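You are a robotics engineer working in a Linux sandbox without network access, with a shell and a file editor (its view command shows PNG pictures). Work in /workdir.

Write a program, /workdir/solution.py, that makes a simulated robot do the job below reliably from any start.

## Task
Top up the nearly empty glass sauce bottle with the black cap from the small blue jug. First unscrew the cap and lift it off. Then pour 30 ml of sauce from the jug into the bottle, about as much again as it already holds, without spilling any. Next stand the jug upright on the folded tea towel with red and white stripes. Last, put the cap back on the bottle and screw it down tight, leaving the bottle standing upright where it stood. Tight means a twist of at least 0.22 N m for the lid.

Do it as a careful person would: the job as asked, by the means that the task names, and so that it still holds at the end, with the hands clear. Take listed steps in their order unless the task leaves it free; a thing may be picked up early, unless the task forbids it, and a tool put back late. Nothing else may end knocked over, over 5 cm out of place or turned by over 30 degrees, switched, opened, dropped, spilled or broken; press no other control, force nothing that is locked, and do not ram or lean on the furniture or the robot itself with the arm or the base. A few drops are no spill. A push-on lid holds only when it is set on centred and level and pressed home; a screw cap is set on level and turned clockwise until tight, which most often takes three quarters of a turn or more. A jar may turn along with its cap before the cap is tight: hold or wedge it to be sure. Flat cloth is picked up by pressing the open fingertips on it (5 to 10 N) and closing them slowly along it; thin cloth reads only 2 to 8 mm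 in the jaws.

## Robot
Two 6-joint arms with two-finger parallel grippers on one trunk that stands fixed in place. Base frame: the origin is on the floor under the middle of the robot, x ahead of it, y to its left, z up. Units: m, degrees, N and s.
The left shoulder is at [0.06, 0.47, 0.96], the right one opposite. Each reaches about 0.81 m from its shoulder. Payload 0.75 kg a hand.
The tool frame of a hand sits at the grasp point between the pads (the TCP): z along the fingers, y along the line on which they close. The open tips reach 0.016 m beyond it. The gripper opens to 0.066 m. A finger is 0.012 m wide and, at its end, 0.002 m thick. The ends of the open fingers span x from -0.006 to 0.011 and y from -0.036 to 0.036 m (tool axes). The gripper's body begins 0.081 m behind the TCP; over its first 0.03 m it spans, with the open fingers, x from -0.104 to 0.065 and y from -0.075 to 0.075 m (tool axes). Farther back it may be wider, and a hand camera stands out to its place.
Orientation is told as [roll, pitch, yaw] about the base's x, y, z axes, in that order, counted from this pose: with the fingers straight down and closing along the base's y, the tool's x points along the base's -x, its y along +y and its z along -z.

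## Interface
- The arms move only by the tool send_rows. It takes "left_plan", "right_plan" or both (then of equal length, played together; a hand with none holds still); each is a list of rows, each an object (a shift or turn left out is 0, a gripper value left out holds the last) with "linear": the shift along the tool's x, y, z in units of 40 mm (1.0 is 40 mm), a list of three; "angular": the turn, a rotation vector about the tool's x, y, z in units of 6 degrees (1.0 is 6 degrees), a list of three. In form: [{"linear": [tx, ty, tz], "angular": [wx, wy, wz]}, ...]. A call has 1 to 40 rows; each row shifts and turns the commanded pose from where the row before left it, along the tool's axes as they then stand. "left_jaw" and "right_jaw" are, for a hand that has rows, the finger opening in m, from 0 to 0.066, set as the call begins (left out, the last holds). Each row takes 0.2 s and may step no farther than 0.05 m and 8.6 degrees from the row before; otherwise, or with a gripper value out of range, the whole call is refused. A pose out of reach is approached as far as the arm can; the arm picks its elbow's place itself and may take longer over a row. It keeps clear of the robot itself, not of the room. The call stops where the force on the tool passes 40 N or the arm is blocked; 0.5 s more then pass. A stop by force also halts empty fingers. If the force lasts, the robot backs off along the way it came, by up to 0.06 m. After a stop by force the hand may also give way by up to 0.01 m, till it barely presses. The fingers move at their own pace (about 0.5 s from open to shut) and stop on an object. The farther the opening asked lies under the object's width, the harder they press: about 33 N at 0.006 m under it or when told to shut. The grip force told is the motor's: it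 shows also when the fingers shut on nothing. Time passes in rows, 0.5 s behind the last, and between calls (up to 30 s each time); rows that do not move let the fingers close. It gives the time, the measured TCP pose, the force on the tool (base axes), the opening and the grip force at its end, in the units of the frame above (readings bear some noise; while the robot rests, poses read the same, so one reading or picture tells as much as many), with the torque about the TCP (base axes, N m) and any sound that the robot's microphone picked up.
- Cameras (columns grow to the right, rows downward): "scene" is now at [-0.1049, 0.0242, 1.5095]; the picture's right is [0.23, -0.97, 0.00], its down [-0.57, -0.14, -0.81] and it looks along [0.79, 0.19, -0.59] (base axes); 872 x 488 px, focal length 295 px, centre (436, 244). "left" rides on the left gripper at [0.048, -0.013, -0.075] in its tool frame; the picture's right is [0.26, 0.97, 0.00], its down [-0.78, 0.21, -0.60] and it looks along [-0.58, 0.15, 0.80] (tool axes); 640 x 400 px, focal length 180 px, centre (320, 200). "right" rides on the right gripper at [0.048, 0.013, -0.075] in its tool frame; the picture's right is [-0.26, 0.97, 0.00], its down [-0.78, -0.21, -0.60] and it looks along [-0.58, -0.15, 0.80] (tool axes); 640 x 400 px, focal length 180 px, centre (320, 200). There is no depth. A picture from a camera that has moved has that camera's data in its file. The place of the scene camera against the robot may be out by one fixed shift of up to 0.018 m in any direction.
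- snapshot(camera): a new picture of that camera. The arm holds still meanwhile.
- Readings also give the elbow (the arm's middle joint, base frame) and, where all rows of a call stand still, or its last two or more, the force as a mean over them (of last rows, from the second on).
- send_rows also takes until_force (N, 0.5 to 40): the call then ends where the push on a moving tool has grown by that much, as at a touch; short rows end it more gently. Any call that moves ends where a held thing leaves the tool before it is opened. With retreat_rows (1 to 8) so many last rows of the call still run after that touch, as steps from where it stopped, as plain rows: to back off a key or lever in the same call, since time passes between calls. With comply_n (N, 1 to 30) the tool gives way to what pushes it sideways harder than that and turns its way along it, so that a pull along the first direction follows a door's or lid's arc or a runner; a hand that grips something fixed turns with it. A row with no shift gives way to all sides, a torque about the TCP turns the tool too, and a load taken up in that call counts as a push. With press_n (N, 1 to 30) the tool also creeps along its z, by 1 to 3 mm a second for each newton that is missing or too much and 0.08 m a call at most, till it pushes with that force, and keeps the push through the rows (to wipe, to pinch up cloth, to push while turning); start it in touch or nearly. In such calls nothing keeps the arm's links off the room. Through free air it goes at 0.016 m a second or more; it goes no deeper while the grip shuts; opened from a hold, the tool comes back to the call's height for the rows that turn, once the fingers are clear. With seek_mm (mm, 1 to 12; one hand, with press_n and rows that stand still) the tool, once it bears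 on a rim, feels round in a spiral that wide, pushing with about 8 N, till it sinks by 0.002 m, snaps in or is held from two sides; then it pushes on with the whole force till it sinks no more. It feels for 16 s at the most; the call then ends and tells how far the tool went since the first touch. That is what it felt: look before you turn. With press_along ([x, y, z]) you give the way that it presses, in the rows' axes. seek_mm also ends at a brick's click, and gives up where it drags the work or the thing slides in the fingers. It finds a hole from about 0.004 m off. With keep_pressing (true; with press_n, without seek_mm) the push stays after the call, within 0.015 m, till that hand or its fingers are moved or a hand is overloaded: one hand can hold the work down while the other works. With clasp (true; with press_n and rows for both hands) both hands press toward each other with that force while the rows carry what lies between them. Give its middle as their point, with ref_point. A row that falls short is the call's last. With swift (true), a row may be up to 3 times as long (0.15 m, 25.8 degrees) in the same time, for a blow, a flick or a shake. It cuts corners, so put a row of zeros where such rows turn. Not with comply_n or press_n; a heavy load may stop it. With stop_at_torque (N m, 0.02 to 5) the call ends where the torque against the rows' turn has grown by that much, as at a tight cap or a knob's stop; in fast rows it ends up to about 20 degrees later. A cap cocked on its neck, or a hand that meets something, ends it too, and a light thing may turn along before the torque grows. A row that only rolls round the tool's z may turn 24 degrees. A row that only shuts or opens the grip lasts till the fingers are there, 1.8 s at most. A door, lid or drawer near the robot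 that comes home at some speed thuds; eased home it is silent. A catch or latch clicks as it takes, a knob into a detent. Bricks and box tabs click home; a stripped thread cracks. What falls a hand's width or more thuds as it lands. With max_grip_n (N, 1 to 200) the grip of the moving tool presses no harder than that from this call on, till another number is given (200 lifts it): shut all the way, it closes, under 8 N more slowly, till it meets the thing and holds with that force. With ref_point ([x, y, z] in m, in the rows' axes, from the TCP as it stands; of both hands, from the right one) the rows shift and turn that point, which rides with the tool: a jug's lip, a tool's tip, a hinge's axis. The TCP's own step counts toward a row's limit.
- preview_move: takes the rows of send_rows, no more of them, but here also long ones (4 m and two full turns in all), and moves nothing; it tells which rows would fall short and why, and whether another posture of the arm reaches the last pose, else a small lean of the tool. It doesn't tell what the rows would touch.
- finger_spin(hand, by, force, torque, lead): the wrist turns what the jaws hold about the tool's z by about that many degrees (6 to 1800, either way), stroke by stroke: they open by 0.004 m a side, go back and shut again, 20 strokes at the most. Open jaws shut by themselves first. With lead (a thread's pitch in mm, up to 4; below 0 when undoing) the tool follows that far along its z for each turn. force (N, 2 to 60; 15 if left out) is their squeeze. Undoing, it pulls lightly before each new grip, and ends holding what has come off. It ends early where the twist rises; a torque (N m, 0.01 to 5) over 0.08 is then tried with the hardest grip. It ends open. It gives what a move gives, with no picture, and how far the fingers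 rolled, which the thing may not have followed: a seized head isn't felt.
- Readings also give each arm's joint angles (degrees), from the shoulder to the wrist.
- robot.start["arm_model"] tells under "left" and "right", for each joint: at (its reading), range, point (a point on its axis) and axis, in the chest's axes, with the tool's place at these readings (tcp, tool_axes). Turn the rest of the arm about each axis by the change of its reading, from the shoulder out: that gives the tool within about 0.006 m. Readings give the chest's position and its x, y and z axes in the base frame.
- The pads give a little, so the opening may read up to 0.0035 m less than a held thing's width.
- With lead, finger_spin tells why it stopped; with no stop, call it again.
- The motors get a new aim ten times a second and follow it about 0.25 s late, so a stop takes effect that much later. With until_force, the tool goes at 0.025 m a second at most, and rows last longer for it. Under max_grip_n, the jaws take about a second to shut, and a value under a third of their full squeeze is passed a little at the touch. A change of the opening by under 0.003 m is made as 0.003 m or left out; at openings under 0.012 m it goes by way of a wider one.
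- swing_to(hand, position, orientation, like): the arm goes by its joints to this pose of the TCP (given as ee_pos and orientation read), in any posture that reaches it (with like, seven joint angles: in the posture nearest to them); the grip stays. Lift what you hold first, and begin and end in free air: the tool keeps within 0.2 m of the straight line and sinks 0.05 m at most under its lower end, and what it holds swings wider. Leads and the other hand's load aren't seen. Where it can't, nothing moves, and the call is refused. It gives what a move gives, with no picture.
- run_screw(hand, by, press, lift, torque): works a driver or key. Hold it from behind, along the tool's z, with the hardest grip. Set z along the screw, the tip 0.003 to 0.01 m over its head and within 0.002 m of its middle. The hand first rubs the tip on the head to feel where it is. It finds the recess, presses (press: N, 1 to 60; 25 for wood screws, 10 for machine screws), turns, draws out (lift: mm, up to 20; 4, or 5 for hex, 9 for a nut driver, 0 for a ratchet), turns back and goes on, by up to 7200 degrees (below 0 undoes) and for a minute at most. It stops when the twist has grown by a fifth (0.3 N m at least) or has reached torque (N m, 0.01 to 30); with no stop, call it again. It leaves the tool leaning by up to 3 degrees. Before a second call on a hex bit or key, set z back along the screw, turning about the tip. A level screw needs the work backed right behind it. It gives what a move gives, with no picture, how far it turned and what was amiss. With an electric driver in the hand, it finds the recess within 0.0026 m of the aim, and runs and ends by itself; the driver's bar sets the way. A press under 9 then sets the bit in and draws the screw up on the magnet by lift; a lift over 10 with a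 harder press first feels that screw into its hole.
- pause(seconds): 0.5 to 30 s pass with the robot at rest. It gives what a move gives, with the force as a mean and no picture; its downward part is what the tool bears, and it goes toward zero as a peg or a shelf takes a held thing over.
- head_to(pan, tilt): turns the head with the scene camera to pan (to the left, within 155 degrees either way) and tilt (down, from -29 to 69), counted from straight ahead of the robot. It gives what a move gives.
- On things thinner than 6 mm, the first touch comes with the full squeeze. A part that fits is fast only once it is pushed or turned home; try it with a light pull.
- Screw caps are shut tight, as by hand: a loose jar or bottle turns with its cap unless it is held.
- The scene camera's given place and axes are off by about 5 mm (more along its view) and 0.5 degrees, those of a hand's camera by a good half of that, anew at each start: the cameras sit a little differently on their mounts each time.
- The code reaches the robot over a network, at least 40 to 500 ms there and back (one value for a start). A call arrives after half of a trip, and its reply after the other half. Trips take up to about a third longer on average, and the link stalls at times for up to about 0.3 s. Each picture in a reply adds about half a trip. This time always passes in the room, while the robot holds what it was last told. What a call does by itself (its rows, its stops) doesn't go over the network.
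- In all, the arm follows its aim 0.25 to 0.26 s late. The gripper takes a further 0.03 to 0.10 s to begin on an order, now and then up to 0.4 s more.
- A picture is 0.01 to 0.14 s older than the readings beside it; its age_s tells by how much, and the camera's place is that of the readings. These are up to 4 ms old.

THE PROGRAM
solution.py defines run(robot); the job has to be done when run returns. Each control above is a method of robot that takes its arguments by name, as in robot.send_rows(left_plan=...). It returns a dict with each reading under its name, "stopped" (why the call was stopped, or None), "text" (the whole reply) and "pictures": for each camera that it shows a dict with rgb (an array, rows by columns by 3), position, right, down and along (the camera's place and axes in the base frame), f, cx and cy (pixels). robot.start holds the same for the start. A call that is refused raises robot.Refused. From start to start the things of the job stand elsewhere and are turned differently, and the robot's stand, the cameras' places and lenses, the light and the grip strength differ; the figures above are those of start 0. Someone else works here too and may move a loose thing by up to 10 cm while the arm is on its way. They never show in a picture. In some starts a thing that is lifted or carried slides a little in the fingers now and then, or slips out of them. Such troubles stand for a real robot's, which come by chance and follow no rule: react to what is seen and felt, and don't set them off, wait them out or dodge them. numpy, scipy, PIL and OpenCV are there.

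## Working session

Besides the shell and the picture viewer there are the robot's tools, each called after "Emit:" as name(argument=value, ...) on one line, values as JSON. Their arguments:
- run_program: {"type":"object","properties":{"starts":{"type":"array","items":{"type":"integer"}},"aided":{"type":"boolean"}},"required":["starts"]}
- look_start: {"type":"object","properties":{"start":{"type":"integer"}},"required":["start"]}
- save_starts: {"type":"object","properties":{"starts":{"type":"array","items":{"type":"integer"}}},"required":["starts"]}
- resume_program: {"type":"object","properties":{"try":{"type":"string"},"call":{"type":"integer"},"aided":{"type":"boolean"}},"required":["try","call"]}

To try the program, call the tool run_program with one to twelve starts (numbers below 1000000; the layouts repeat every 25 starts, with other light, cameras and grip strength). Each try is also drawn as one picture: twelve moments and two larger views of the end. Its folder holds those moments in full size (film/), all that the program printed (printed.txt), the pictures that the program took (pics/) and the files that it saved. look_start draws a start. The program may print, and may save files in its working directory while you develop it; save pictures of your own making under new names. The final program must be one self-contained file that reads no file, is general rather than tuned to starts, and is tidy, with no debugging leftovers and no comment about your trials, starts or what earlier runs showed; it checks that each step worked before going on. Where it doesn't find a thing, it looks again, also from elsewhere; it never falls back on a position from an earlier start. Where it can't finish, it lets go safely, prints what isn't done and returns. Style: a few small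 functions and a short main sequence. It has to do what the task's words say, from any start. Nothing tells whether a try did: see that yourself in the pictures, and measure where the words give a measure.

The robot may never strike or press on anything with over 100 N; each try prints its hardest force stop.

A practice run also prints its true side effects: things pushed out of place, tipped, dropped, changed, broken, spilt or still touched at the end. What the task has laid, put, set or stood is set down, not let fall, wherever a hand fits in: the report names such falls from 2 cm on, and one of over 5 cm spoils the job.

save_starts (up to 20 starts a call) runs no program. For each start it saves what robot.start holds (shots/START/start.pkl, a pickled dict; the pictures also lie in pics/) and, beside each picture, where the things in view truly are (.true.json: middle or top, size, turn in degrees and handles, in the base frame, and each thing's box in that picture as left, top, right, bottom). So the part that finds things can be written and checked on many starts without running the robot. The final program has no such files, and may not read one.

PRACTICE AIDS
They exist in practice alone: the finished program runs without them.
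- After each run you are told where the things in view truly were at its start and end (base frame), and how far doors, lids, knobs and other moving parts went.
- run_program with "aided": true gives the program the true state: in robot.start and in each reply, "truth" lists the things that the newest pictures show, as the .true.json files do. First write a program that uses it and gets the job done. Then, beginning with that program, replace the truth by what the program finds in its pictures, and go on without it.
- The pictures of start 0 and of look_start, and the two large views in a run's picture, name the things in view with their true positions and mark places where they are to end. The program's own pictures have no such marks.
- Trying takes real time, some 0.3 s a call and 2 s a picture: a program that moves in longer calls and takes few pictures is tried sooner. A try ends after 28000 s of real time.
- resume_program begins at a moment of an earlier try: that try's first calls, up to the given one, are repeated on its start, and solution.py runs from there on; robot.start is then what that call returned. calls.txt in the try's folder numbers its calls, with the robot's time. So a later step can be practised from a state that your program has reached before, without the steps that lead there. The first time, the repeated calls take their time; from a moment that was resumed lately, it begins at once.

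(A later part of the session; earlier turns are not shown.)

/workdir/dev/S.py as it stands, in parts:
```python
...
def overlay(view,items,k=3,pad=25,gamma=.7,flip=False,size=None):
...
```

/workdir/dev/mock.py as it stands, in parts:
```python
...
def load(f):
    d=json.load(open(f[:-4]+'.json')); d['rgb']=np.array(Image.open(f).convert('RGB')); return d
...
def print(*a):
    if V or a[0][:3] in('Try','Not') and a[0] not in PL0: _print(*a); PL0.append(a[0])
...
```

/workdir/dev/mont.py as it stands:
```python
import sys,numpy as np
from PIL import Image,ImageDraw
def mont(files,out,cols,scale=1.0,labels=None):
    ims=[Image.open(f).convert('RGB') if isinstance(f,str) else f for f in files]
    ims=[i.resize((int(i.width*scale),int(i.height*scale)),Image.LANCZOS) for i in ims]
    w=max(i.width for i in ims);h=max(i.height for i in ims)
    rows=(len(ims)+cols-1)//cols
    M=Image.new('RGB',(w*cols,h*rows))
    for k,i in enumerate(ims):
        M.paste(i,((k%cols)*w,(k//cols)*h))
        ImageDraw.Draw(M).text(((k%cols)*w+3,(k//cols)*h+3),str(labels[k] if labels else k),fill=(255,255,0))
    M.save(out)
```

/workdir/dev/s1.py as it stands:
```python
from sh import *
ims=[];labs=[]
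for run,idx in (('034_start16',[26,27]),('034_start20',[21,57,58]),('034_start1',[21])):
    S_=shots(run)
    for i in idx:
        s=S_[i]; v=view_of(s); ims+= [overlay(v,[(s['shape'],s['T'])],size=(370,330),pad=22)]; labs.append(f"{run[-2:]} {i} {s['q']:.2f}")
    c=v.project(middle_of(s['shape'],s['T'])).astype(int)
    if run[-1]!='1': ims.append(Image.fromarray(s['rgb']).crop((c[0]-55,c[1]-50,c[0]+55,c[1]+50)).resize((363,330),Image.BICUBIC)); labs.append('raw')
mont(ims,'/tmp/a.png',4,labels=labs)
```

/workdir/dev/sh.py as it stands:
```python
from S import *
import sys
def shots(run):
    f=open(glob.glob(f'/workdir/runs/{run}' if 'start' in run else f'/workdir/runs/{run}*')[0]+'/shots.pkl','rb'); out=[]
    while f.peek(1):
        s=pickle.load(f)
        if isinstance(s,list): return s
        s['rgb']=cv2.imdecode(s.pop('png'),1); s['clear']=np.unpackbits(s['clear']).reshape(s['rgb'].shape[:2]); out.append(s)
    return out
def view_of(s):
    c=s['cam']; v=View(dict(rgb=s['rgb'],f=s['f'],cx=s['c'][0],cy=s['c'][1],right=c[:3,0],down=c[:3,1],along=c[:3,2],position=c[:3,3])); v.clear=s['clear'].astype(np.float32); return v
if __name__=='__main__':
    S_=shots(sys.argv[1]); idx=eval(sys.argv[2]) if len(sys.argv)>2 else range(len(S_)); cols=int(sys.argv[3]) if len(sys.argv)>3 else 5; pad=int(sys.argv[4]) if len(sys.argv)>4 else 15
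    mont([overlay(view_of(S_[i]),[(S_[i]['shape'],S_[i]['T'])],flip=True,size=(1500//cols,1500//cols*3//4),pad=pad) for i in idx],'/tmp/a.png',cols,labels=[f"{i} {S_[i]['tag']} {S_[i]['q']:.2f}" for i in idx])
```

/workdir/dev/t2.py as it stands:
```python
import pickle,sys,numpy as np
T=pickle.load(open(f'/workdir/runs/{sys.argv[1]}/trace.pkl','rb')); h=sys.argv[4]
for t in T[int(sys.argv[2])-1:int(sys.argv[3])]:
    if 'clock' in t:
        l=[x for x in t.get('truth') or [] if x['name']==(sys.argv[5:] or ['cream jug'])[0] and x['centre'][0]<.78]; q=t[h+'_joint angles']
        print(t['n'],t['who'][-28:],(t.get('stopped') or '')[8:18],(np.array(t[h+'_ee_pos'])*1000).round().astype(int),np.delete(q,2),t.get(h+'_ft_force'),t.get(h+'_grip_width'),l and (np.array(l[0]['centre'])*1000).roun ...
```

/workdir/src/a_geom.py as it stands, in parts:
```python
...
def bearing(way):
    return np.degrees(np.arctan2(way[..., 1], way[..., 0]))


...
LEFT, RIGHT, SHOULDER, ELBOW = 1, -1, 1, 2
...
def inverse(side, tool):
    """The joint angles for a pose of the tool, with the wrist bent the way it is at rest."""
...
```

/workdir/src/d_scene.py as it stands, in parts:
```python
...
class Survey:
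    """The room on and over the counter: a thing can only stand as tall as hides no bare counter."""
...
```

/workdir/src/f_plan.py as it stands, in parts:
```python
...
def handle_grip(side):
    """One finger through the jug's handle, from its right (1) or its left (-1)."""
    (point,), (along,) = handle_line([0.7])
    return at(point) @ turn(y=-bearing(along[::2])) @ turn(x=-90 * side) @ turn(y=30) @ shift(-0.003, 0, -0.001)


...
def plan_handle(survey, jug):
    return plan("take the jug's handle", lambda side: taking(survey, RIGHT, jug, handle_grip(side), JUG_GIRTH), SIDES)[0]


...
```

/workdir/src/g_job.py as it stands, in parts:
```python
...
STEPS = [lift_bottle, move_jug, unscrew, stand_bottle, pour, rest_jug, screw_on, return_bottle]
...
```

View /tmp/a.png

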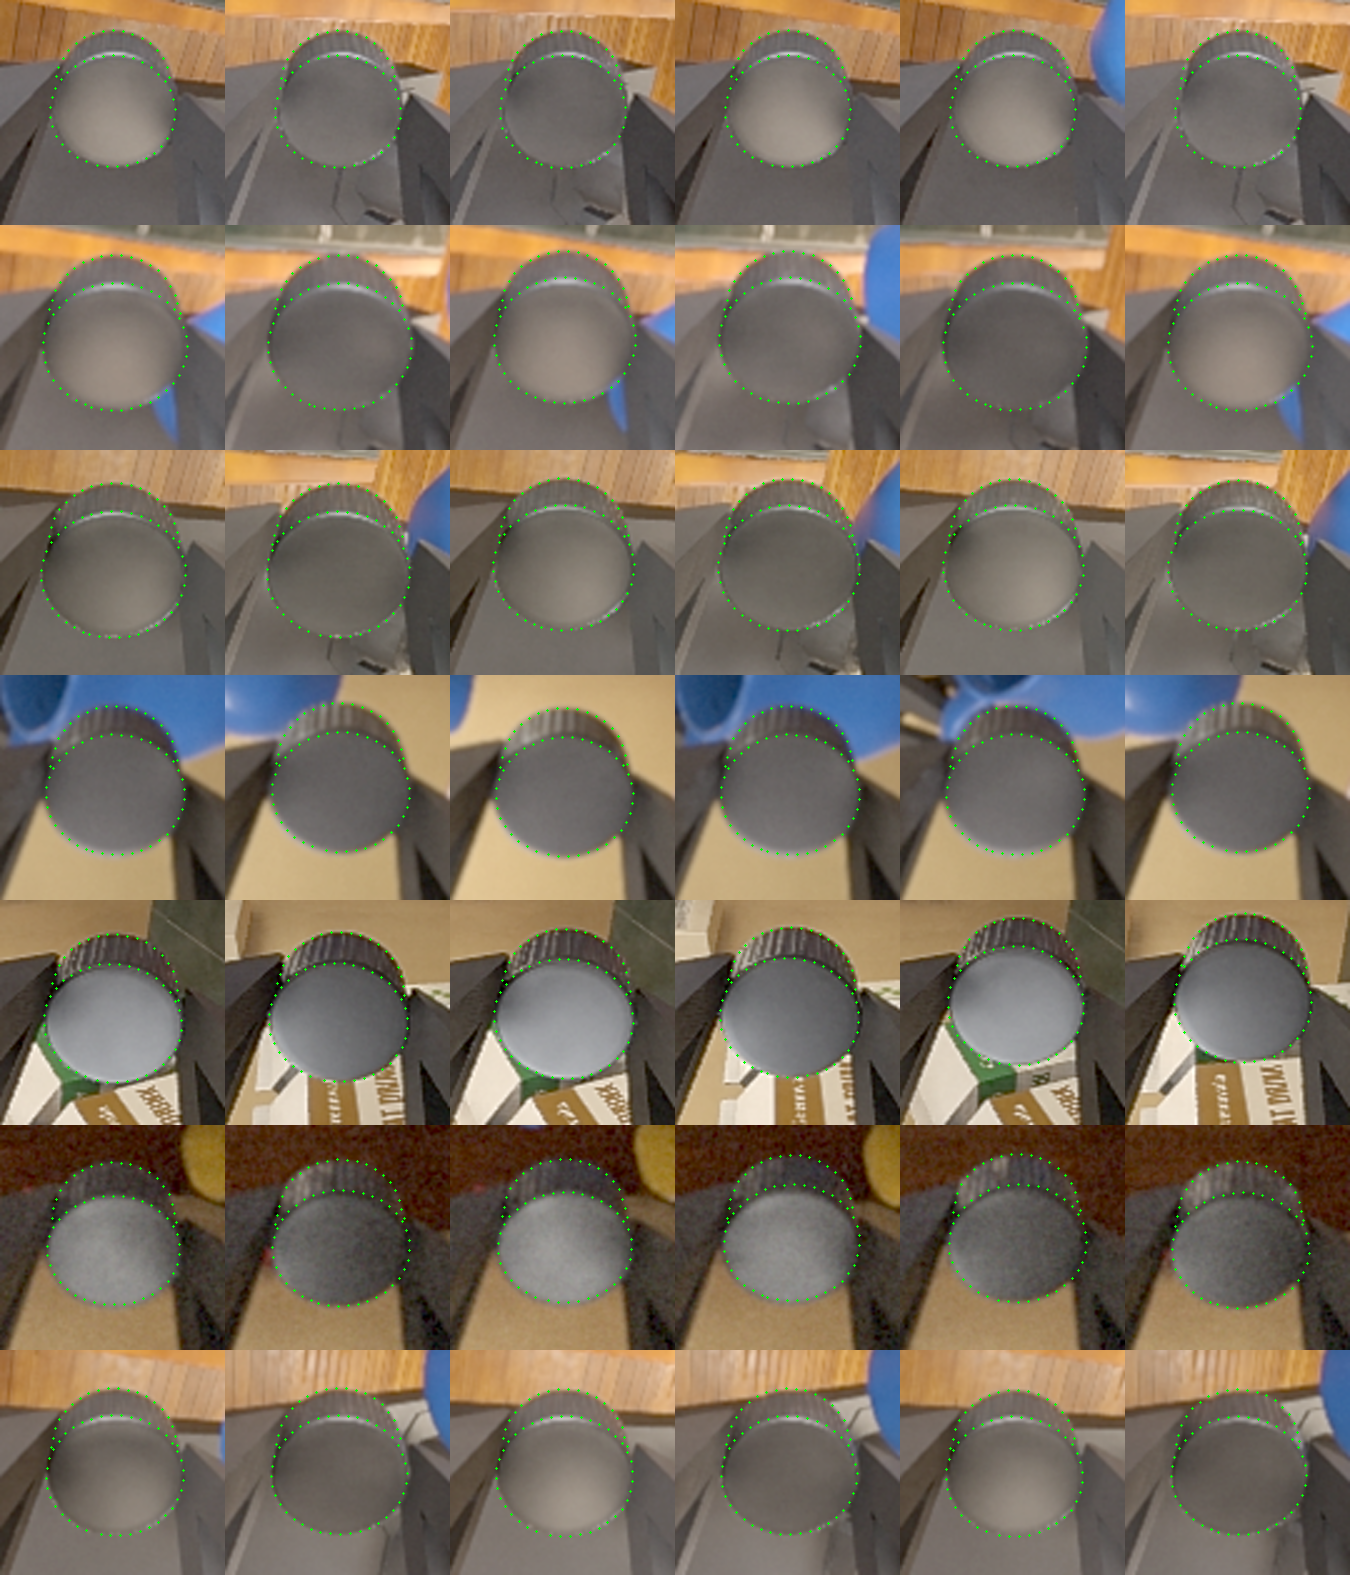

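```bash
export OMP_NUM_THREADS=1 OPENBLAS_NUM_THREADS=1; cd /workdir/dev; sed -i "s/c=v.project(middle_of(s\['shape'\],s\['T'\]))/c=v.project(apply(s['T'],np.array([0,0,.08])))/" s1.py; python3 s1.py
```

```text
(no output)
```

View /tmp/a.png

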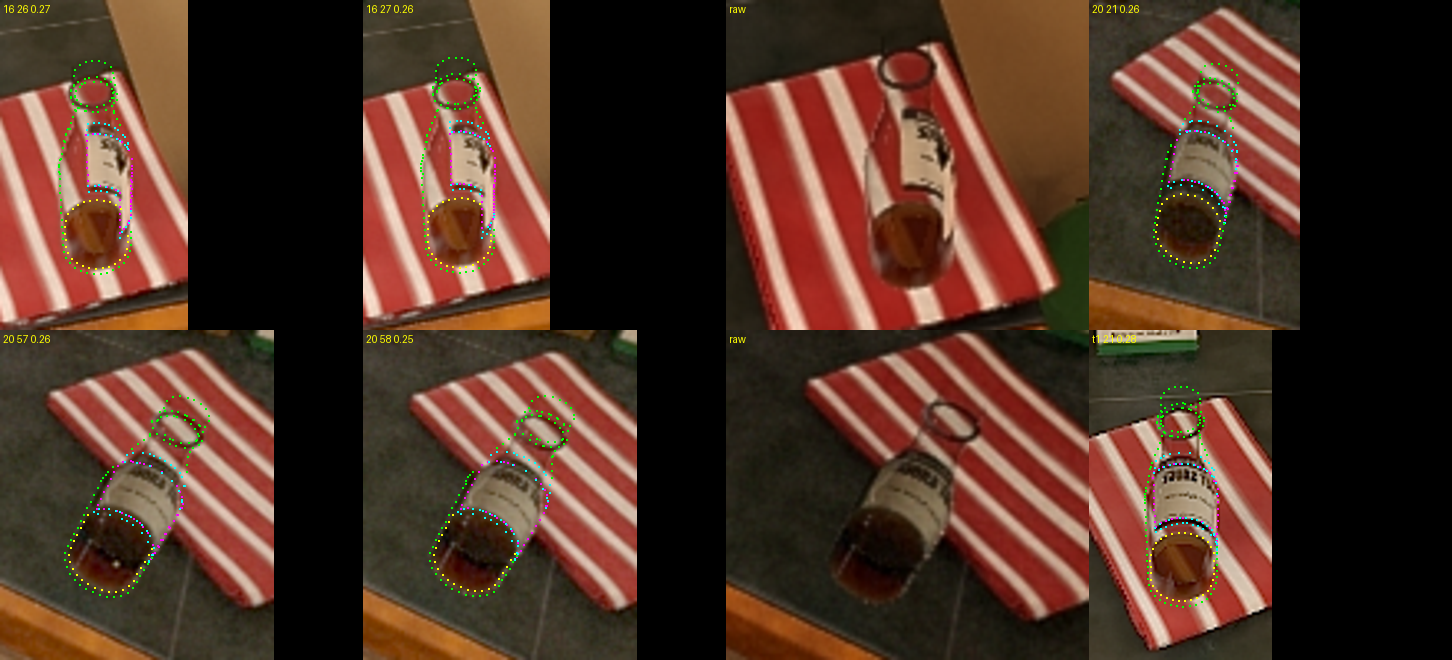

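```bash
cd /workdir; sed -n '/==  screw_on/,$p' runs/034_start39/log.txt | cut -c1-190 | head -60; echo; sed -n '/==  screw_on/,$p' runs/034_start20/log.txt | cut -c1-190 | sed -n 6,14p
```

```text
==  screw_on at call 193
[194] #56 screw_on/fetch_by_body/seek scene q0.31 [357. -95.] -146 
plan take the open bottle [0] 0.92
[197] #57 screw_on/fetch_by_body/grasp/approach q0.31 [20  4 19] [ 0 -1 -1] 
[199] #58 screw_on/fetch_by_body/grasp q0.28 [-10   4 -14] [ 0  1 10] 
[201] #59 screw_on/fetch_by_body/grasp q0.28 [ 0 -2 -2] [0 0 0] 
[204] screw_on/fetch_by_body/grasp right grip 0.046 hot s[ 375  -94 1000]y-58.0t2 cream[514 -72 980]y-174.0t0 lid[ 269  268 1205]y155.0t1
[206] #60 screw_on/fetch_by_body/lift_off/check q0.11 [ 5 -2  4] [3 3 1] 
[206] #61 screw_on/fetch_by_body/lift_off/check q0.17 [ 14  -1 -26] [ 1 -7 -5] 
[213] screw_on/fetch_by_body/lift_off/set_down/lower/land {} [ 3  4  5  7 12] [-3.5, -11.3, 6.8]
[215] screw_on/fetch_by_body/lift_off/set_down/lower/land/let_go right grip 0.066 hot s[377 -94 999]y-57.0t0 cream[514 -72 980]y-174.0t0 lid[ 269  268 1205]y155.0t1
Trying to put the cap back on and screw it tight: what the right hand lifted slid in its fingers.
==  screw_on at call 218
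[219] #62 screw_on/fetch_by_body/seek scene q0.31 [360. -89.] -144 
plan take the open bottle [0] 0.82
[222] #63 screw_on/fetch_by_body/grasp/approach q0.30 [ 6 -3 18] [0 0 2] 
[224] #64 screw_on/fetch_by_body/grasp q0.29 [ -7   5 -16] [0 0 6] 
[226] #65 screw_on/fetch_by_body/grasp q0.27 [ 0 -2 -2] [ 0 -1  0] 
[229] screw_on/fetch_by_body/grasp right grip 0.046 hot s[377 -89 999]y-55.0t1 cream[514 -72 980]y-174.0t0 lid[ 269  268 1205]y155.0t1
[231] #66 screw_on/fetch_by_body/lift_off/check q0.23 [  3   0 -11] [-1  0  1] 
[231] #67 screw_on/fetch_by_body/lift_off/check q0.32 [  1   0 -15] [-1 -1  2] 
[245] screw_on/fetch_by_body/lift_off/set_down/lower/land {} [ 2  4  4  3  3  3  3  3  2  4  9 13] [-3.6, -12.5, 7.9]
[247] screw_on/fetch_by_body/lift_off/set_down/lower/land/let_go right grip 0.066 hot s[379 -83 999]y-57.0t0 cream[514 -72 980]y-174.0t0 lid[ 269  268 1205]y155.0t1
Trying to put the cap back on and screw it tight: what the right hand lifted slid in its fingers.
==  screw_on at call 250
[251] #68 screw_on/fetch_by_body/seek scene q0.32 [362. -79.] -144 
plan take the open bottle [0] 0.81
[254] #69 screw_on/fetch_by_body/grasp/approach q0.29 [10 -1 16] [ 0 -1  0] 
[256] #70 screw_on/fetch_by_body/grasp q0.28 [-11   3 -14] [0 0 8] 
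[258] #71 screw_on/fetch_by_body/grasp q0.28 [ 0 -2 -2] [ 0 -1  1] 
[262] screw_on/fetch_by_body/grasp right grip 0.046 hot s[379 -78 999]y-55.0t1 cream[514 -72 980]y-174.0t0 lid[ 269  268 1205]y155.0t1
[264] #72 screw_on/fetch_by_body/lift_off/check q0.31 [ 1  1 -2] [-1 -1  2] 
[268] check_cap [ 2.4 -0.2 13.8] [ 3.1 -0.2 15.6]
[272] #73 screw_on/seat_cap/offer/check q0.35 [ 1 -2 -1] [2 2 2] 
[275] #74 screw_on/seat_cap q0.26 [  5 -12   0] [ 2  3 -3] 
[277] #75 screw_on/seat_cap q0.28 [1 1 1] [-1  1  0] 
[279] #76 screw_on/seat_cap q0.31 [0 0 1] [0 0 1] 
[284] twist False 129 [0.73, 0.37, 0.04]
[284] screw_on/seat_cap {'touch': -4.0, 'rim': -1.1, 'sunk': 3.0} [] [2.9, -1.2, 9.5]
[286] screw_on/seat_cap/withdraw/withdraw {} [] [4.4, -6.1, 2.5]
[288] screw_on/seat_cap/withdraw/withdraw/let_go left grip 0.048 hot s[ 284   65 1130]y44.0t20 cream[514 -72 980]y-174.0t0 lid[ 270   89 1206]y-66.0t20
[289] withdraw {'touch': -4.0, 'rim': -1.1, 'sunk': 3.0} capped True turned 129 hot s[ 285   64 1129]y43.0t20 cream[514 -72 980]y-174.0t0 lid[ 271   88 1206]y-67.0t20
[293] #77 screw_on/grip_cap/offer/check q0.34 [-1 -3  3] [6 0 1] 
[294] #78 screw_on/grip_cap/approach q0.30 [ 3 -2  7] [ 3  4 -4] 
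Trying to put the cap back on and screw it tight: the left arm cannot go that way.
[295] recover/let_go left grip 0.048 hot s[ 286   63 1129]y43.0t20 cream[514 -72 980]y-174.0t0 lid[ 272   87 1205]y-67.0t20
plan put a thing down [array([ 0.36, -0.28]), -60] 1.07
[315] give_up/put_down/set_down/lower/land {} [ 0  0 -1  0 -1 -1 -2 -1 -1  0  0  0  5  9] [-12.3, -1.5, 10.2]
[317] give_up/put_down/set_down/lower/land/let_go right grip 0.0658 hot s[ 392 -248  999]y23.0t0 cream[514 -72 980]y-174.0t0 lid[ 392 -248 1080]y-87.0t0
Not done: put the cap back on and screw it tight; stand the bottle where it stood
calls 320 clock 975.0 real 5259 {'snapshot': 563.6, 'send_rows': 4439.4, 'pause': 37.2} cpu 206 MB 242 07:56:33

plan take the open bottle [10] 0.87
[231] #75 screw_on/fetch_by_body/grasp/approach q0.28 [-2 -3  0] [-1  0  6] 
[233] #76 screw_on/fetch_by_body/grasp q0.25 [8 2 2] [ 0 -1  3] 
[233] #77 screw_on/fetch_by_body/grasp q0.28 [11  2 -1] [-1 -5  8] 
[235] #78 screw_on/fetch_by_body/grasp q0.25 [0 1 2] [ 0  0 -1] 
[239] screw_on/fetch_by_body/grasp right grip 0.0426 hot s[388 -17 999]y66.0t1 cream[ 496 -118  980]y160.0t0 lid[ 268  267 1203]y3.0t4
Trying to put the cap back on and screw it tight: the right hand did not get a proper hold.
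[240] recover/let_go right grip 0.0655 hot s[388 -16 999]y66.0t0 cream[ 496 -118  980]y160.0t0 lid[ 268  267 1203]y3.0t4
==  screw_on at call 243
```

```bash
cd /workdir; for s in 2 11; do echo == $s; grep "gauge\|aligned\|^Try" runs/034_start$s/log.txt | cut -c1-150; done; for s in 39 1 4 13 20; do echo == $s;  grep "gauge" runs/034_start$s/log.txt | sed -E 's/.*tilt ([0-9.]*) .*ml ([-0-9.]*).*/\1:\2/' | tr '\n' ' '; echo; done; grep -h "withdraw\|twist\|check_cap" runs/034_start{1,2,4,11,13}/log.txt | cut -c1-125
```

```text
== 2
[142] aligned lip [ -8.1  -0.4 254.3] [-15.4   6.1 240.6] [-4. 19.  2.] hot s[368 -94 999]y-16.0t0 cream[ 282 -110 1132]y-172.0t18
[147] aligned lip [ -3.3  -0.5 198.9] [ -5.4  -1.9 201.5] [-3. 28. -2.] hot s[368 -94 999]y-16.0t0 cream[ 289 -109 1104]y-174.0t29
[149] #42 gauge 443.3s tilt 36.0 lean 35.9 true 37 ml 0.0 noise 0.17 lip [  5.3  -2.  188.7]
[151] #43 gauge 444.6s tilt 38.0 lean 37.6 true 39 ml 0.0 noise 0.18 lip [  5.    0.2 188.5]
[153] #44 gauge 446.0s tilt 40.0 lean 39.7 true 41 ml 0.0 noise 0.20 lip [  4.8  -0.2 185.3]
[155] #45 gauge 447.3s tilt 42.0 lean 41.7 true 43 ml 0.0 noise 0.19 lip [  4.2  -0.2 186. ]
[157] #46 gauge 448.6s tilt 44.0 lean 43.8 true 45 ml 0.0 noise 0.22 lip [  4.8  -0.2 183.5]
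[159] #47 gauge 449.9s tilt 46.0 lean 45.8 true 47 ml 0.0 noise 0.25 lip [  5.3   0.5 183.1]
[161] #48 gauge 451.2s tilt 48.0 lean 47.9 true 49 ml 0.0 noise 0.23 lip [  4.6  -0.3 182.2]
[163] #49 gauge 452.8s tilt 50.0 lean 50.1 true 51 ml 0.0 noise 0.24 lip [  4.9   0.3 183.2]
[165] #50 gauge 454.1s tilt 52.0 lean 52.1 true 53 ml 0.0 noise 0.24 lip [  4.4  -0.5 182.5]
[167] #51 gauge 455.5s tilt 54.0 lean 53.9 true 55 ml 0.0 noise 0.27 lip [  4.    0.9 183.7]
[169] #52 gauge 456.9s tilt 56.0 lean 56.0 true 57 ml 0.8 noise 0.30 lip [  5.2  -0.7 183.3]
[171] #53 gauge 458.3s tilt 58.0 lean 57.9 true 59 ml 8.7 noise 0.33 lip [  4.7   0.8 184. ]
[173] #54 gauge 459.6s tilt 59.1 lean 59.1 true 60 ml 12.1 noise 0.34 lip [  4.6   0.3 183. ]
[175] #55 gauge 461.0s tilt 60.3 lean 60.2 true 61 ml 15.9 noise 0.33 lip [  5.7  -0.1 183.7]
[177] #56 gauge 462.4s tilt 61.2 lean 61.2 true 62 ml 18.1 noise 0.33 lip [  4.9  -1.4 182.7]
[179] #57 gauge 463.7s tilt 62.0 lean 62.0 true 63 ml 18.1 noise 0.36 lip [  4.1   0.4 183.2]
[181] #58 gauge 465.1s tilt 63.0 lean 62.9 true 64 ml 27.6 noise 0.37 lip [  4.6  -0.2 183.5]
Trying to pour 30 ml into the bottle: the bottle is no longer under the spout.
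[201] aligned lip [ -7.3   0.9 252. ] [-18.4  -4.6 244.3] [-6. 20.  1.] hot s[368 -94 999]y-16.0t0 cream[ 282 -110 1131]y-173.0t19
[206] aligned lip [ -4.6   1.3 201.8] [ -3.1  10.4 201.8] [ 3. 28.  2.] hot s[368 -94 999]y-16.0t0 cream[ 288  -96 1102]y-174.0t28
[208] #74 gauge 567.0s tilt 59.0 lean 58.5 true 59 ml 27.6 noise 0.29 lip [  4.9   0.6 184. ]
[210] #75 gauge 568.3s tilt 59.6 lean 59.3 true 59 ml 27.6 noise 0.28 lip [  4.    0.7 183.2]
[212] #76 gauge 569.6s tilt 60.2 lean 60.0 true 60 ml 27.6 noise 0.28 lip [  6.2   0.4 183. ]
[214] #77 gauge 571.0s tilt 60.8 lean 60.9 true 61 ml 27.6 noise 0.26 lip [  5.1   0.  182.6]
[216] #78 gauge 572.4s tilt 61.4 lean 61.4 true 61 ml 27.6 noise 0.26 lip [  4.   -0.3 182.5]
[218] #79 gauge 573.8s tilt 62.0 lean 62.0 true 62 ml 30.2 noise 0.29 lip [  5.2  -0.1 183.7]
[221] #80 gauge 578.7s tilt 48.0 lean 48.4 true 48 ml 29.4 noise 0.26 lip [  3.4   0.9 182.2]
== 11
[128] aligned lip [ -7.4  -1.2 253.9] [ -6.3  -4.8 267.3] [-2. 19. -8.] hot s[ 345 -179  999]y68.0t0 cream[ 270 -195 1153]y-171.0t19
[133] aligned lip [ -4.1  -0.2 198.7] [ -1.1   3.4 200.3] [ 2. 30.  5.] hot s[ 345 -179  999]y68.0t0 cream[ 272 -198 1099]y-162.0t30
[135] #39 gauge 399.9s tilt 36.0 lean 36.4 true 36 ml 0.0 noise 0.25 lip [  4.1   0.7 187. ]
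[137] #40 gauge 401.2s tilt 38.0 lean 38.1 true 38 ml 0.0 noise 0.28 lip [  4.1  -0.3 186.1]
[139] #41 gauge 402.5s tilt 40.0 lean 39.7 true 40 ml 0.0 noise 0.33 lip [  5.1  -0.1 185.5]
[141] #42 gauge 403.8s tilt 42.0 lean 42.0 true 42 ml 0.0 noise 0.33 lip [  3.5  -1.2 185. ]
[143] #43 gauge 405.2s tilt 44.0 lean 44.0 true 44 ml 0.0 noise 0.33 lip [  4.6  -0.6 183.6]
[145] #44 gauge 406.5s tilt 46.0 lean 45.9 true 46 ml 0.0 noise 0.33 lip [  4.5  -0.5 182.7]
[147] #45 gauge 407.9s tilt 48.0 lean 48.0 true 48 ml 0.0 noise 0.32 lip [  4.3  -0.5 182.9]
[149] #46 gauge 409.2s tilt 50.0 lean 50.1 true 50 ml 0.0 noise 0.31 lip [  4.    1.2 182.3]
[151] #47 gauge 410.7s tilt 52.0 lean 51.9 true 52 ml 0.0 noise 0.33 lip [  5.6   1.3 182.1]
[153] #48 gauge 412.1s tilt 54.0 lean 53.9 true 54 ml 0.0 noise 0.31 lip [  5.3   0.2 183.3]
[155] #49 gauge 413.5s tilt 56.0 lean 55.8 true 56 ml 0.0 noise 0.34 lip [  5.5  -0.4 184.3]
[157] #50 gauge 414.9s tilt 58.0 lean 57.9 true 58 ml 3.0 noise 0.35 lip [  5.3  -0.5 183.2]
[159] #51 gauge 416.2s tilt 60.0 lean 59.9 true 60 ml 6.4 noise 0.35 lip [  2.9   0.6 183.1]
[161] #52 gauge 417.6s tilt 61.7 lean 61.8 true 62 ml 6.0 noise 0.39 lip [  3.9  -0.1 182.6]
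[163] #53 gauge 419.0s tilt 63.7 lean 63.7 true 63 ml 16.6 noise 0.41 lip [  5.8  -0.3 183.3]
[165] #54 gauge 420.4s tilt 64.3 lean 64.2 true 64 ml 23.8 noise 0.41 lip [  4.5   0.2 183.7]
[167] #55 gauge 421.7s tilt 64.9 lean 64.8 true 64 ml 24.2 noise 0.44 lip [  5.3   0.6 182.5]
[169] #56 gauge 423.0s tilt 65.5 lean 65.5 true 65 ml 32.1 noise 0.46 lip [  5.1  -0.1 183. ]
[172] #57 gauge 427.9s tilt 51.5 lean 51.8 true 51 ml 34.7 noise 0.42 lip [  3.3   1.7 184.5]
Trying to put the cap back on and screw it tight: the cap did not go onto the neck.
== 39
36.0:0.0 38.0:0.0 40.0:0.0 42.0:0.0 44.0:0.0 46.0:0.0 48.0:0.0 50.0:0.8 52.0:9.4 53.0:14.7 53.8:15.9 54.9:17.0 55.9:26.8 41.9:29.1 
== 1
36.0:0.0 38.0:0.0 40.0:0.0 42.0:0.0 44.0:0.0 46.0:0.0 48.0:0.0 50.0:0.0 52.0:0.0 54.0:2.6 56.0:5.3 57.8:10.9 59.0:17.7 59.6:24.2 60.2:28.3 46.2:30.2 
== 4
36.0:0.0 38.0:0.0 40.0:0.0 42.0:0.0 44.0:0.0 46.0:0.0 48.0:0.0 50.0:0.0 52.0:0.0 54.0:0.0 56.0:0.0 58.0:0.8 60.0:6.4 61.5:10.6 62.8:16.2 63.4:23.0 64.0:27.9 50.0:30.2 
== 13
36.0:0.0 38.0:0.0 40.0:0.0 42.0:0.0 44.0:0.0 46.0:0.0 48.0:0.0 50.0:0.0 52.0:0.0 54.0:0.0 56.0:0.0 58.0:0.0 60.0:4.5 61.7:12.1 62.6:17.0 63.3:17.4 64.3:25.7 50.3:29.4 
== 20
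36.0:0.0 38.0:0.0 40.0:0.0 42.0:0.0 44.0:0.0 46.0:0.0 48.0:0.0 50.0:0.0 52.0:0.0 54.0:6.8 55.4:11.7 56.5:17.4 57.1:17.7 58.1:25.3 44.1:26.4 
[81] withdraw {} capped False turned 0 hot s[ 276   82 1122]y137.0t23 cream[360 120 965]y150.0t0 lid[ 237  125 1257]y91.0t21
[221] check_cap [ 2.2 -0.1 15.5] [ 3.3 -0.1 17.3]
[245] twist False 132 [0.47, 0.34, 0.04]
[247] screw_on/seat_cap/withdraw/withdraw {} [] [-1.4, -1.5, -4.6]
[249] screw_on/seat_cap/withdraw/withdraw/let_go left grip 0.0481 hot s[ 275   79 1123]y83.0t31 cream[493 -58 980]y-168.0t0 l
[250] withdraw {'touch': -4.2, 'rim': -3.8, 'sunk': 7.4} capped True turned 132 hot s[ 275   78 1123]y83.0t31 cream[493 -58 9
[265] screw_on/tighten/twist/twist/roll/send ['stopped in row 29 (left hand): the torque grew by the amount asked; the comman
[265] twist True 166 [-0.09, -0.35, -0.16]
[266] screw_on/tighten/twist/twist/roll/send ['stopped in row 3 (left hand): the torque grew by the amount asked; the command
[266] twist True 4 [-0.18, -0.26, -0.45]
[267] screw_on/withdraw/withdraw {} [] [-1.3, -2.8, -13.3]
[269] screw_on/withdraw/withdraw/let_go left grip 0.0481 hot s[ 272   81 1123]y83.0t32 cream[493 -58 980]y-168.0t0 lid[ 248  
[270] withdraw {'resisted': 1.0} capped True turned 302 hot s[ 273   80 1122]y83.0t32 cream[493 -58 980]y-168.0t0 lid[ 249  1
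[88] withdraw {} capped False turned 0 hot s[ 279   77 1115]y-10.0t34 cream[378  46 965]y134.0t0 lid[ 231  143 1238]y-60.0t34
[266] check_cap [ 0.7 -0.8 14.6] [ 0.7 -0.8 14.6]
[286] twist False 132 [0.41, 0.45, 0.04]
[288] screw_on/seat_cap/withdraw/withdraw {} [] [1.4, -2.7, -4.3]
[290] screw_on/seat_cap/withdraw/withdraw/let_go left grip 0.0479 hot s[ 278   78 1119]y59.0t35 cream[ 540 -206  980]y-155.0t
[291] withdraw {'touch': -3.1, 'rim': -2.8, 'sunk': 1.5} capped True turned 132 hot s[ 278   78 1119]y59.0t35 cream[ 540 -206
[307] screw_on/tighten/twist/twist/roll/send ['stopped in row 25 (left hand): the torque grew by the amount asked; the comman
[307] twist True 141 [0.06, -0.09, -0.14]
[308] screw_on/tighten/twist/twist/roll/send ['stopped in row 3 (left hand): the torque grew by the amount asked; the command
[308] twist True 5 [-0.19, -0.49, -0.34]
[309] screw_on/withdraw/withdraw {} [] [1.6, -7.4, -7.8]
[311] screw_on/withdraw/withdraw/let_go left grip 0.0483 hot s[ 276   78 1120]y57.0t35 cream[ 540 -206  980]y-155.0t0 lid[ 25
[312] withdraw {'resisted': 1.0} capped True turned 278 hot s[ 277   78 1119]y57.0t35 cream[ 540 -206  980]y-155.0t0 lid[ 254
[112] withdraw {} capped False turned 0 hot s[ 281   77 1122]y-91.0t29 cream[335  27 965]y146.0t0 lid[ 250  143 1251]y-130.0t
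[251] check_cap [ 1.3  0.5 15. ] [ 0.6  0.5 19.2]
[268] twist False 129 [0.54, 0.42, -0.05]
[270] screw_on/seat_cap/withdraw/withdraw {} [] [2.0, -3.2, -4.5]
[272] screw_on/seat_cap/withdraw/withdraw/let_go left grip 0.0475 hot s[ 269   77 1127]y20.0t28 cream[ 520 -235  980]y109.0t0
[273] withdraw {'touch': -3.0, 'rim': -2.5, 'sunk': 8.3} capped True turned 129 hot s[ 275   74 1133]y18.0t32 cream[ 520 -235
[290] screw_on/tighten/twist/twist/roll/send ['stopped in row 25 (left hand): the torque grew by the amount asked; the comman
[290] twist True 143 [0.0, -0.24, -0.02]
[291] screw_on/tighten/twist/twist/roll/send ['stopped in row 3 (left hand): the torque grew by the amount asked; the command
[291] twist True 5 [0.16, -0.24, -0.41]
[292] screw_on/withdraw/withdraw {} [] [-2.7, 0.8, -17.9]
[294] screw_on/withdraw/withdraw/let_go left grip 0.0482 hot s[ 274   76 1128]y17.0t34 cream[ 520 -235  980]y109.0t0 lid[ 258
[295] withdraw {'resisted': 1.0} capped True turned 277 hot s[ 274   75 1126]y17.0t34 cream[ 520 -235  980]y109.0t0 lid[ 258 
[80] withdraw {} capped False turned 0 hot s[ 280   74 1126]y134.0t28 cream[342 103 965]y154.0t0 lid[ 242  132 1255]y86.0t28
[220] check_cap [ 1.7  0.2 15. ] [ 4.1  0.1 14.2]
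[242] withdraw {'touch': -4.4, 'rim': -2.8, 'sunk': -1.3} capped False turned 0 hot s[ 281   74 1124]y76.0t25 cream[414  12 9
[243] check_cap [ 4.1  0.1 14.2] [ 5.1  0.1 17.1]
[258] twist False 133 [0.23, 0.28, 0.05]
[260] screw_on/seat_cap/withdraw/withdraw {} [] [-0.6, 0.4, -8.4]
[262] screw_on/seat_cap/withdraw/withdraw/let_go left grip 0.0481 hot s[ 279   76 1130]y76.0t23 cream[414  12 980]y74.0t0 lid
[263] withdraw {'touch': -4.2, 'rim': -4.4, 'sunk': 7.3} capped True turned 133 hot s[ 279   75 1129]y76.0t23 cream[414  12 9
[278] screw_on/tighten/twist/twist/roll/send ['stopped in row 27 (left hand): the torque grew by the amount asked; the comman
[278] twist True 151 [-0.16, -0.22, -0.22]
[279] screw_on/tighten/twist/twist/roll/send ['stopped in row 3 (left hand): the torque grew by the amount asked; the command
[279] twist True 4 [-0.08, -0.35, -0.41]
[280] screw_on/withdraw/withdraw {} [] [1.9, -6.8, -6.1]
[282] screw_on/withdraw/withdraw/let_go left grip 0.0482 hot s[ 275   77 1133]y76.0t23 cream[414  12 980]y74.0t0 lid[ 257  10
[283] withdraw {'resisted': 1.0} capped True turned 288 hot s[ 275   76 1132]y76.0t23 cream[414  12 980]y74.0t0 lid[ 257  102
[99] withdraw {} capped False turned 0 hot s[ 281   67 1136]y2.0t25 cream[393 139 965]y148.0t0 lid[ 251  124 1275]y-40.0t22
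[247] check_cap [ 1.3 -0.2 15.4] [ 1.6 -0.2 17.2]
[267] twist False 132 [0.27, 0.31, -0.02]
[269] screw_on/seat_cap/withdraw/withdraw {} [] [0.1, -3.5, -4.0]
[271] screw_on/seat_cap/withdraw/withdraw/let_go left grip 0.048 hot s[ 279   74 1137]y74.0t27 cream[541 -58 980]y172.0t0 lid
[272] withdraw {'touch': -3.9, 'rim': -3.7, 'sunk': 10.7} capped True turned 132 hot s[ 279   74 1137]y74.0t28 cream[541 -58 
[287] screw_on/tighten/twist/twist/roll/send ['stopped in row 25 (left hand): the torque grew by the amount asked; the comman
[287] twist True 141 [-0.17, -0.1, -0.2]
[288] screw_on/tighten/twist/twist/roll/send ['stopped in row 3 (left hand): the torque grew by the amount asked; the command
[288] twist True 5 [-0.19, -0.27, -0.38]
[289] screw_on/withdraw/withdraw {} [] [-5.2, 7.5, -19.6]
[291] screw_on/withdraw/withdraw/let_go left grip 0.0482 hot s[ 276   74 1141]y74.0t28 cream[541 -58 980]y172.0t0 lid[ 258  1
[292] withdraw {'resisted': 1.0} capped True turned 277 hot s[ 276   74 1140]y74.0t28 cream[541 -58 980]y172.0t0 lid[ 258  10
```

```bash
export OMP_NUM_THREADS=1 OPENBLAS_NUM_THREADS=1; cd /workdir/dev; cat > s2.py <<'E'
from sh import *
ims=[];labs=[]
for run,idx in eval(sys.argv[1]):
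    S_=shots(run)
    for i in idx:
        s=S_[i]; v=view_of(s); ims+= [overlay(v,[(s['shape'],s['T'])],size=(300,330),pad=12,flip=True)]; labs.append(f"{run[-2:]} {i} {s['q']:.2f}")
mont(ims,'/tmp/a.png',5,labels=labs)
E
python3 s2.py "(('034_start20',[75,76,77,78]),('034_start39',[57,59,61,65,67,72]))"; cd ..; python3 dev/t2.py 034_start39 203 206 right "hot sauce bottle";python3 dev/t2.py 034_start39 228 231 right "hot sauce bottle"; python3 dev/t2.py 034_start39 261 264 right "hot sauce bottle"; sed -n '/==  move_jug/,/==  unscrew/p' runs/034_start13/log.txt | cut -c1-170 | head -16; python3 dev/t2.py 034_start13 36 44 left
```

```text
203 _body/grasp/move/follow/send  [358 -69 994] [ 75.5  22.4 103.3 -87.2  70.3 123.4] [-0.1, 3.8, -1.2] 0.0655 [375 -99 999]
204 by_body/grasp/grip/grip/send  [358 -69 994] [ 75.5  22.4 103.3 -87.2  70.4 123.3] [0.7, -3.3, 1.0] 0.046 [ 375  -94 1000]
205 y/lift_off/climb/follow/send  [ 355  -77 1025] [ 75.6  17.8 103.3 -85.3  70.7 118.4] [1.1, 4.0, -3.7] 0.0372 [ 375 -102 1000]
228 _body/grasp/move/follow/send  [360 -64 993] [ 75.4  23.4 101.6 -86.9  70.4 122.4] [0.8, -2.9, -2.4] 0.066 [377 -94 999]
229 by_body/grasp/grip/grip/send  [360 -64 993] [ 75.4  23.4 101.6 -86.8  70.4 122.3] [0.3, 0.1, 0.8] 0.046 [377 -89 999]
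230 y/lift_off/climb/follow/send  [ 357  -71 1024] [ 75.4  19.  101.5 -84.7  70.6 117.5] [2.6, 4.9, -4.6] 0.046 [ 374  -96 1015]
261 _body/grasp/move/follow/send  [362 -53 994] [ 75.5  25.2  98.6 -86.6  70.8 121.4] [1.3, 1.1, -2.6] 0.066 [379 -83 999]
262 by_body/grasp/grip/grip/send  [362 -53 994] [ 75.5  25.2  98.6 -86.6  70.9 121.4] [-0.1, -2.7, -0.1] 0.046 [379 -78 999]
263 y/lift_off/climb/follow/send  [ 360  -60 1025] [ 75.6  21.   98.6 -85.   71.2 116.9] [2.2, 4.8, -4.6] 0.046 [ 377  -85 1029]
==  move_jug at call 31
[32] #7 move_jug/seek scene q0.56 [494. 241.] -3 
plan move the jug [32] 0.27
[35] #8 move_jug/grasp/approach q0.65 [-6 -2  0] [-2  2  0] 
[38] #9 move_jug/grasp q0.61 [5 2 0] [-1  1  0] 
[40] #10 move_jug/grasp q0.59 [1 1 2] [0 0 0] 
[42] move_jug/grasp left grip 0.0617 hot s[ 358 -366 1239]y-41.0t3 cream[460 242 965]y176.0t0 lid[ 354 -368 1318]y-41.0t3
[43] move_jug/lift_off/climb/follow/send ['stopped in row 13 (left hand): the held thing left the tool; the commanded pose is now the measured one']
Trying to stand the jug where the right hand can take its handle: the left hand was stopped: stopped in row 13 (left hand): the held thing left the tool; the commanded po
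[44] recover/let_go left grip 0.0658 hot s[ 358 -366 1238]y-41.0t3 cream[449 254 965]y-180.0t0 lid[ 354 -368 1317]y-41.0t3
==  move_jug at call 47
[48] #11 move_jug/seek scene q0.57 [483. 254.] 0 
plan move the jug [80] 0.26
[51] #12 move_jug/grasp/approach q0.62 [-2  1 -2] [-2  3  0] 
[54] #13 move_jug/grasp q0.59 [4 2 0] [0 0 0] 
[56] #14 move_jug/grasp q0.54 [1 1 1] [0 0 0] 
36 e_jug/grasp/move/follow/send  [ 410  222 1062] [ 52.5   0.4  99.6 -43.3  67.5  83. ] [-3.1, 5.3, -4.4] 0.0657 [460 242 965]
37 e_jug/grasp/move/follow/send  [ 411  222 1059] [ 52.2   0.7  99.7 -43.   66.8  82.7] [4.8, -8.2, 4.3] 0.0657 [460 242 965]
39 e_jug/grasp/move/follow/send  [ 435  232 1036] [ 47.9   3.2 100.4 -42.2  61.9  81.3] [-4.6, 3.7, -4.6] 0.0657 [460 242 965]
41 e_jug/grasp/move/follow/send  [471 242 997] [ 43.    8.7 101.3 -44.6  54.4  83.1] [-0.5, 2.4, -1.7] 0.0657 [460 242 965]
42 ove_jug/grasp/grip/grip/send  [472 242 998] [ 43.    8.6 101.2 -44.6  54.3  82.9] [-1.8, 2.2, 0.3] 0.0617 [460 242 965]
43 g/lift_off/climb/follow/send in row 13  [ 458  254 1032] [ 43.    3.5 101.1 -42.2  58.1  78.9] [2.8, -3.1, 2.5] 0.0 [449 254 965]
44 ecover/let_go/grip/grip/send  [ 458  254 1032] [ 43.    3.5 101.2 -42.2  58.   78.9] [3.4, -2.8, 2.5] 0.0658 [449 254 965]
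```

View /tmp/a.png

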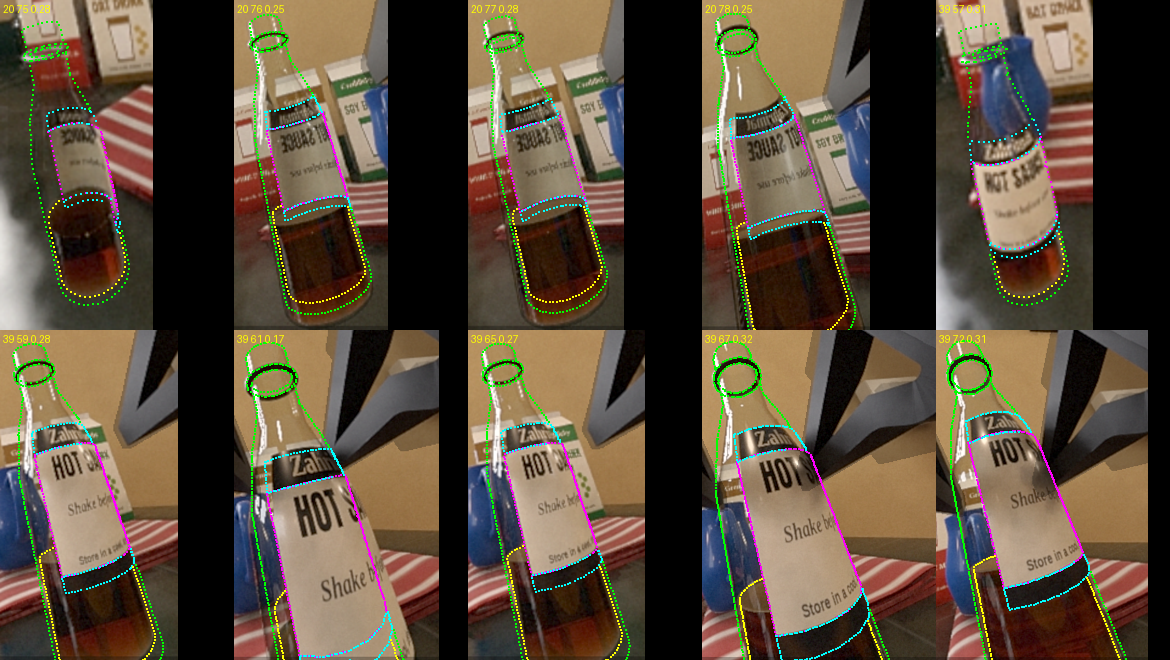

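```bash
export OMP_NUM_THREADS=1 OPENBLAS_NUM_THREADS=1; cd /workdir; cat > /tmp/x1.py <<'E'
STEPS[2:]=[]; KEEP={}
def plan_jug_move(survey,eye,grip,start):
    KEEP[M.s]=(vars(survey),eye,grip,start); pickle.dump(KEEP,open('/workdir/dev/jugplans.pkl','wb')); raise ZeroDivisionError
_run0=run
def run(M):
    try: _run0(M)
    except ZeroDivisionError: pass
E
EXTRA="exec(open('/tmp/x1.py').read())" python3 dev/mock.py "range(25)" > /dev/null 2>&1
cat > dev/p1.py <<'E'
from S import *
import sys,time
K=pickle.load(open('/workdir/dev/jugplans.pkl','rb'))
_choose=choose
def choose(what,table,*c):
    global BEST; BEST=table.max(); return _choose(what,table,*c)
if os.environ.get('EXTRA'): exec(os.environ['EXTRA'])
for s in eval(sys.argv[1]):
    v,eye,grip,start=K[s]; sv=Survey.__new__(Survey); vars(sv).update(v); t=time.time()
    try:
        g,j=plan_jug_move(sv,eye,grip,start); m=BEST; side=plan_handle(sv,j)
        print(s,'start',start[:2,3].round(2),round(bearing(start[:3,0])),'m %.2f'%m,'to',j[:2,3].round(2),round(bearing(j[:3,0])),'side',side,'elbowR',round(inverse(RIGHT,j@handle_grip(side))[2]),'L',round(inverse(LEFT,start@g)[2]),round(inverse(LEFT,j@g)[2]),'%.0fs'%(time.time()-t),flush=True)
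    except Trouble as e: print(s,'start',start[:2,3].round(2),round(bearing(start[:3,0])),e,flush=True)
E
cd dev; python3 p1.py "range(25)"
```

```text
Traceback (most recent call last):
  File "/workdir/dev/p1.py", line 11, in <module>
    g,j=plan_jug_move(sv,eye,grip,start); m=BEST; side=plan_handle(sv,j)
                                            ^^^^
NameError: name 'BEST' is not defined. Did you mean: 'BENT'?
```

```bash
export OMP_NUM_THREADS=1 OPENBLAS_NUM_THREADS=1; cd /workdir/dev; sed -i "1s/.*/exec(open('\/workdir\/dev\/S.py').read())/" p1.py; python3 p1.py "range(25)"
```

```text
0 start [0.47 0.18] 0 m 0.23 to [0.5  0.06] -45 side 1 elbowR 60 L 81 75 9s
1 start [0.48 0.25] 0 m 0.18 to [0.36 0.12] -30 side 1 elbowR 73 L 88 96 7s
2 start [0.5  0.12] 1 m 0.25 to [0.34 0.04] -30 side 1 elbowR 98 L 77 101 8s
3 start [0.34 0.22] 94 m 0.20 to [0.34 0.18] 90 side -1 elbowR 59 L 94 87 3s
4 start [0.53 0.07] -94 m 0.31 to [0.36 0.02] -45 side 1 elbowR 90 L 68 91 5s
5 start [0.52 0.26] -16 m 0.21 to [0.36 0.12] -30 side 1 elbowR 73 L 91 96 6s
6 start [0.36 0.12] 153 m 0.24 to [0.42 0.14] 150 side -1 elbowR 57 L 100 99 5s
7 start [0.52 0.17] 2 m 0.28 to [0.36 0.14] -30 side 1 elbowR 65 L 74 111 7s
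8 start [0.56 0.12] 9 m 0.37 to [0.36 0.06] -30 side 1 elbowR 92 L 70 105 6s
9 start [0.57 0.17] 176 m 0.27 to [0.54 0.04] 135 side -1 elbowR 63 L 78 75 3s
10 start [0.61 0.05] -74 m 0.07 to [0.34 0.02] -45 side 1 elbowR 91 L 63 80 6s
11 start [0.45 0.25] 71 m 0.30 to [0.34 0.12] -30 side 1 elbowR 74 L 80 123 7s
12 start [0.49 0.16] 0 m 0.15 to [0.34 0.02] -30 side 1 elbowR 103 L 78 85 7s
13 start [0.49 0.24] -4 m 0.28 to [0.42 0.12] -30 side 1 elbowR 67 L 98 100 3s
14 start [0.58 0.14] 14 m 0.30 to [0.34 0.04] -30 side 1 elbowR 98 L 52 101 4s
15 start [0.58 0.16] -4 m 0.21 to [0.56 0.06] 15 side 1 elbowR 58 L 79 60 3s
16 start [0.46 0.18] -75 m 0.19 to [0.32 0.18] -30 side 1 elbowR 50 L 110 113 7s
17 start [0.5  0.09] 0 m 0.22 to [0.36 0.04] -45 side 1 elbowR 84 L 64 106 4s
18 start [0.59 0.08] -7 m 0.24 to [0.34 0.02] -30 side 1 elbowR 103 L 62 101 5s
19 start [0.56 0.13] 33 m 0.26 to [0.56 0.06] 15 side 1 elbowR 58 L 68 60 7s
20 start [0.46 0.16] -43 m 0.18 to [0.4 0.1] -30 side 1 elbowR 76 L 93 79 5s
21 start [0.53 0.26] -32 m 0.29 to [0.46 0.18] 0 side 1 elbowR 54 L 102 83 6s
22 start [0.36 0.19] -179 m 0.31 to [0.34 0.12] 75 side -1 elbowR 65 L 98 115 5s
23 start [0.39 0.13] 0 m 0.24 to [0.54 0.08] 15 side 1 elbowR 59 L 110 65 8s
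24 start [0.49 0.13] 0 m 0.17 to [ 0.48 -0.04] -60 side 1 elbowR 80 L 77 68 8s
```

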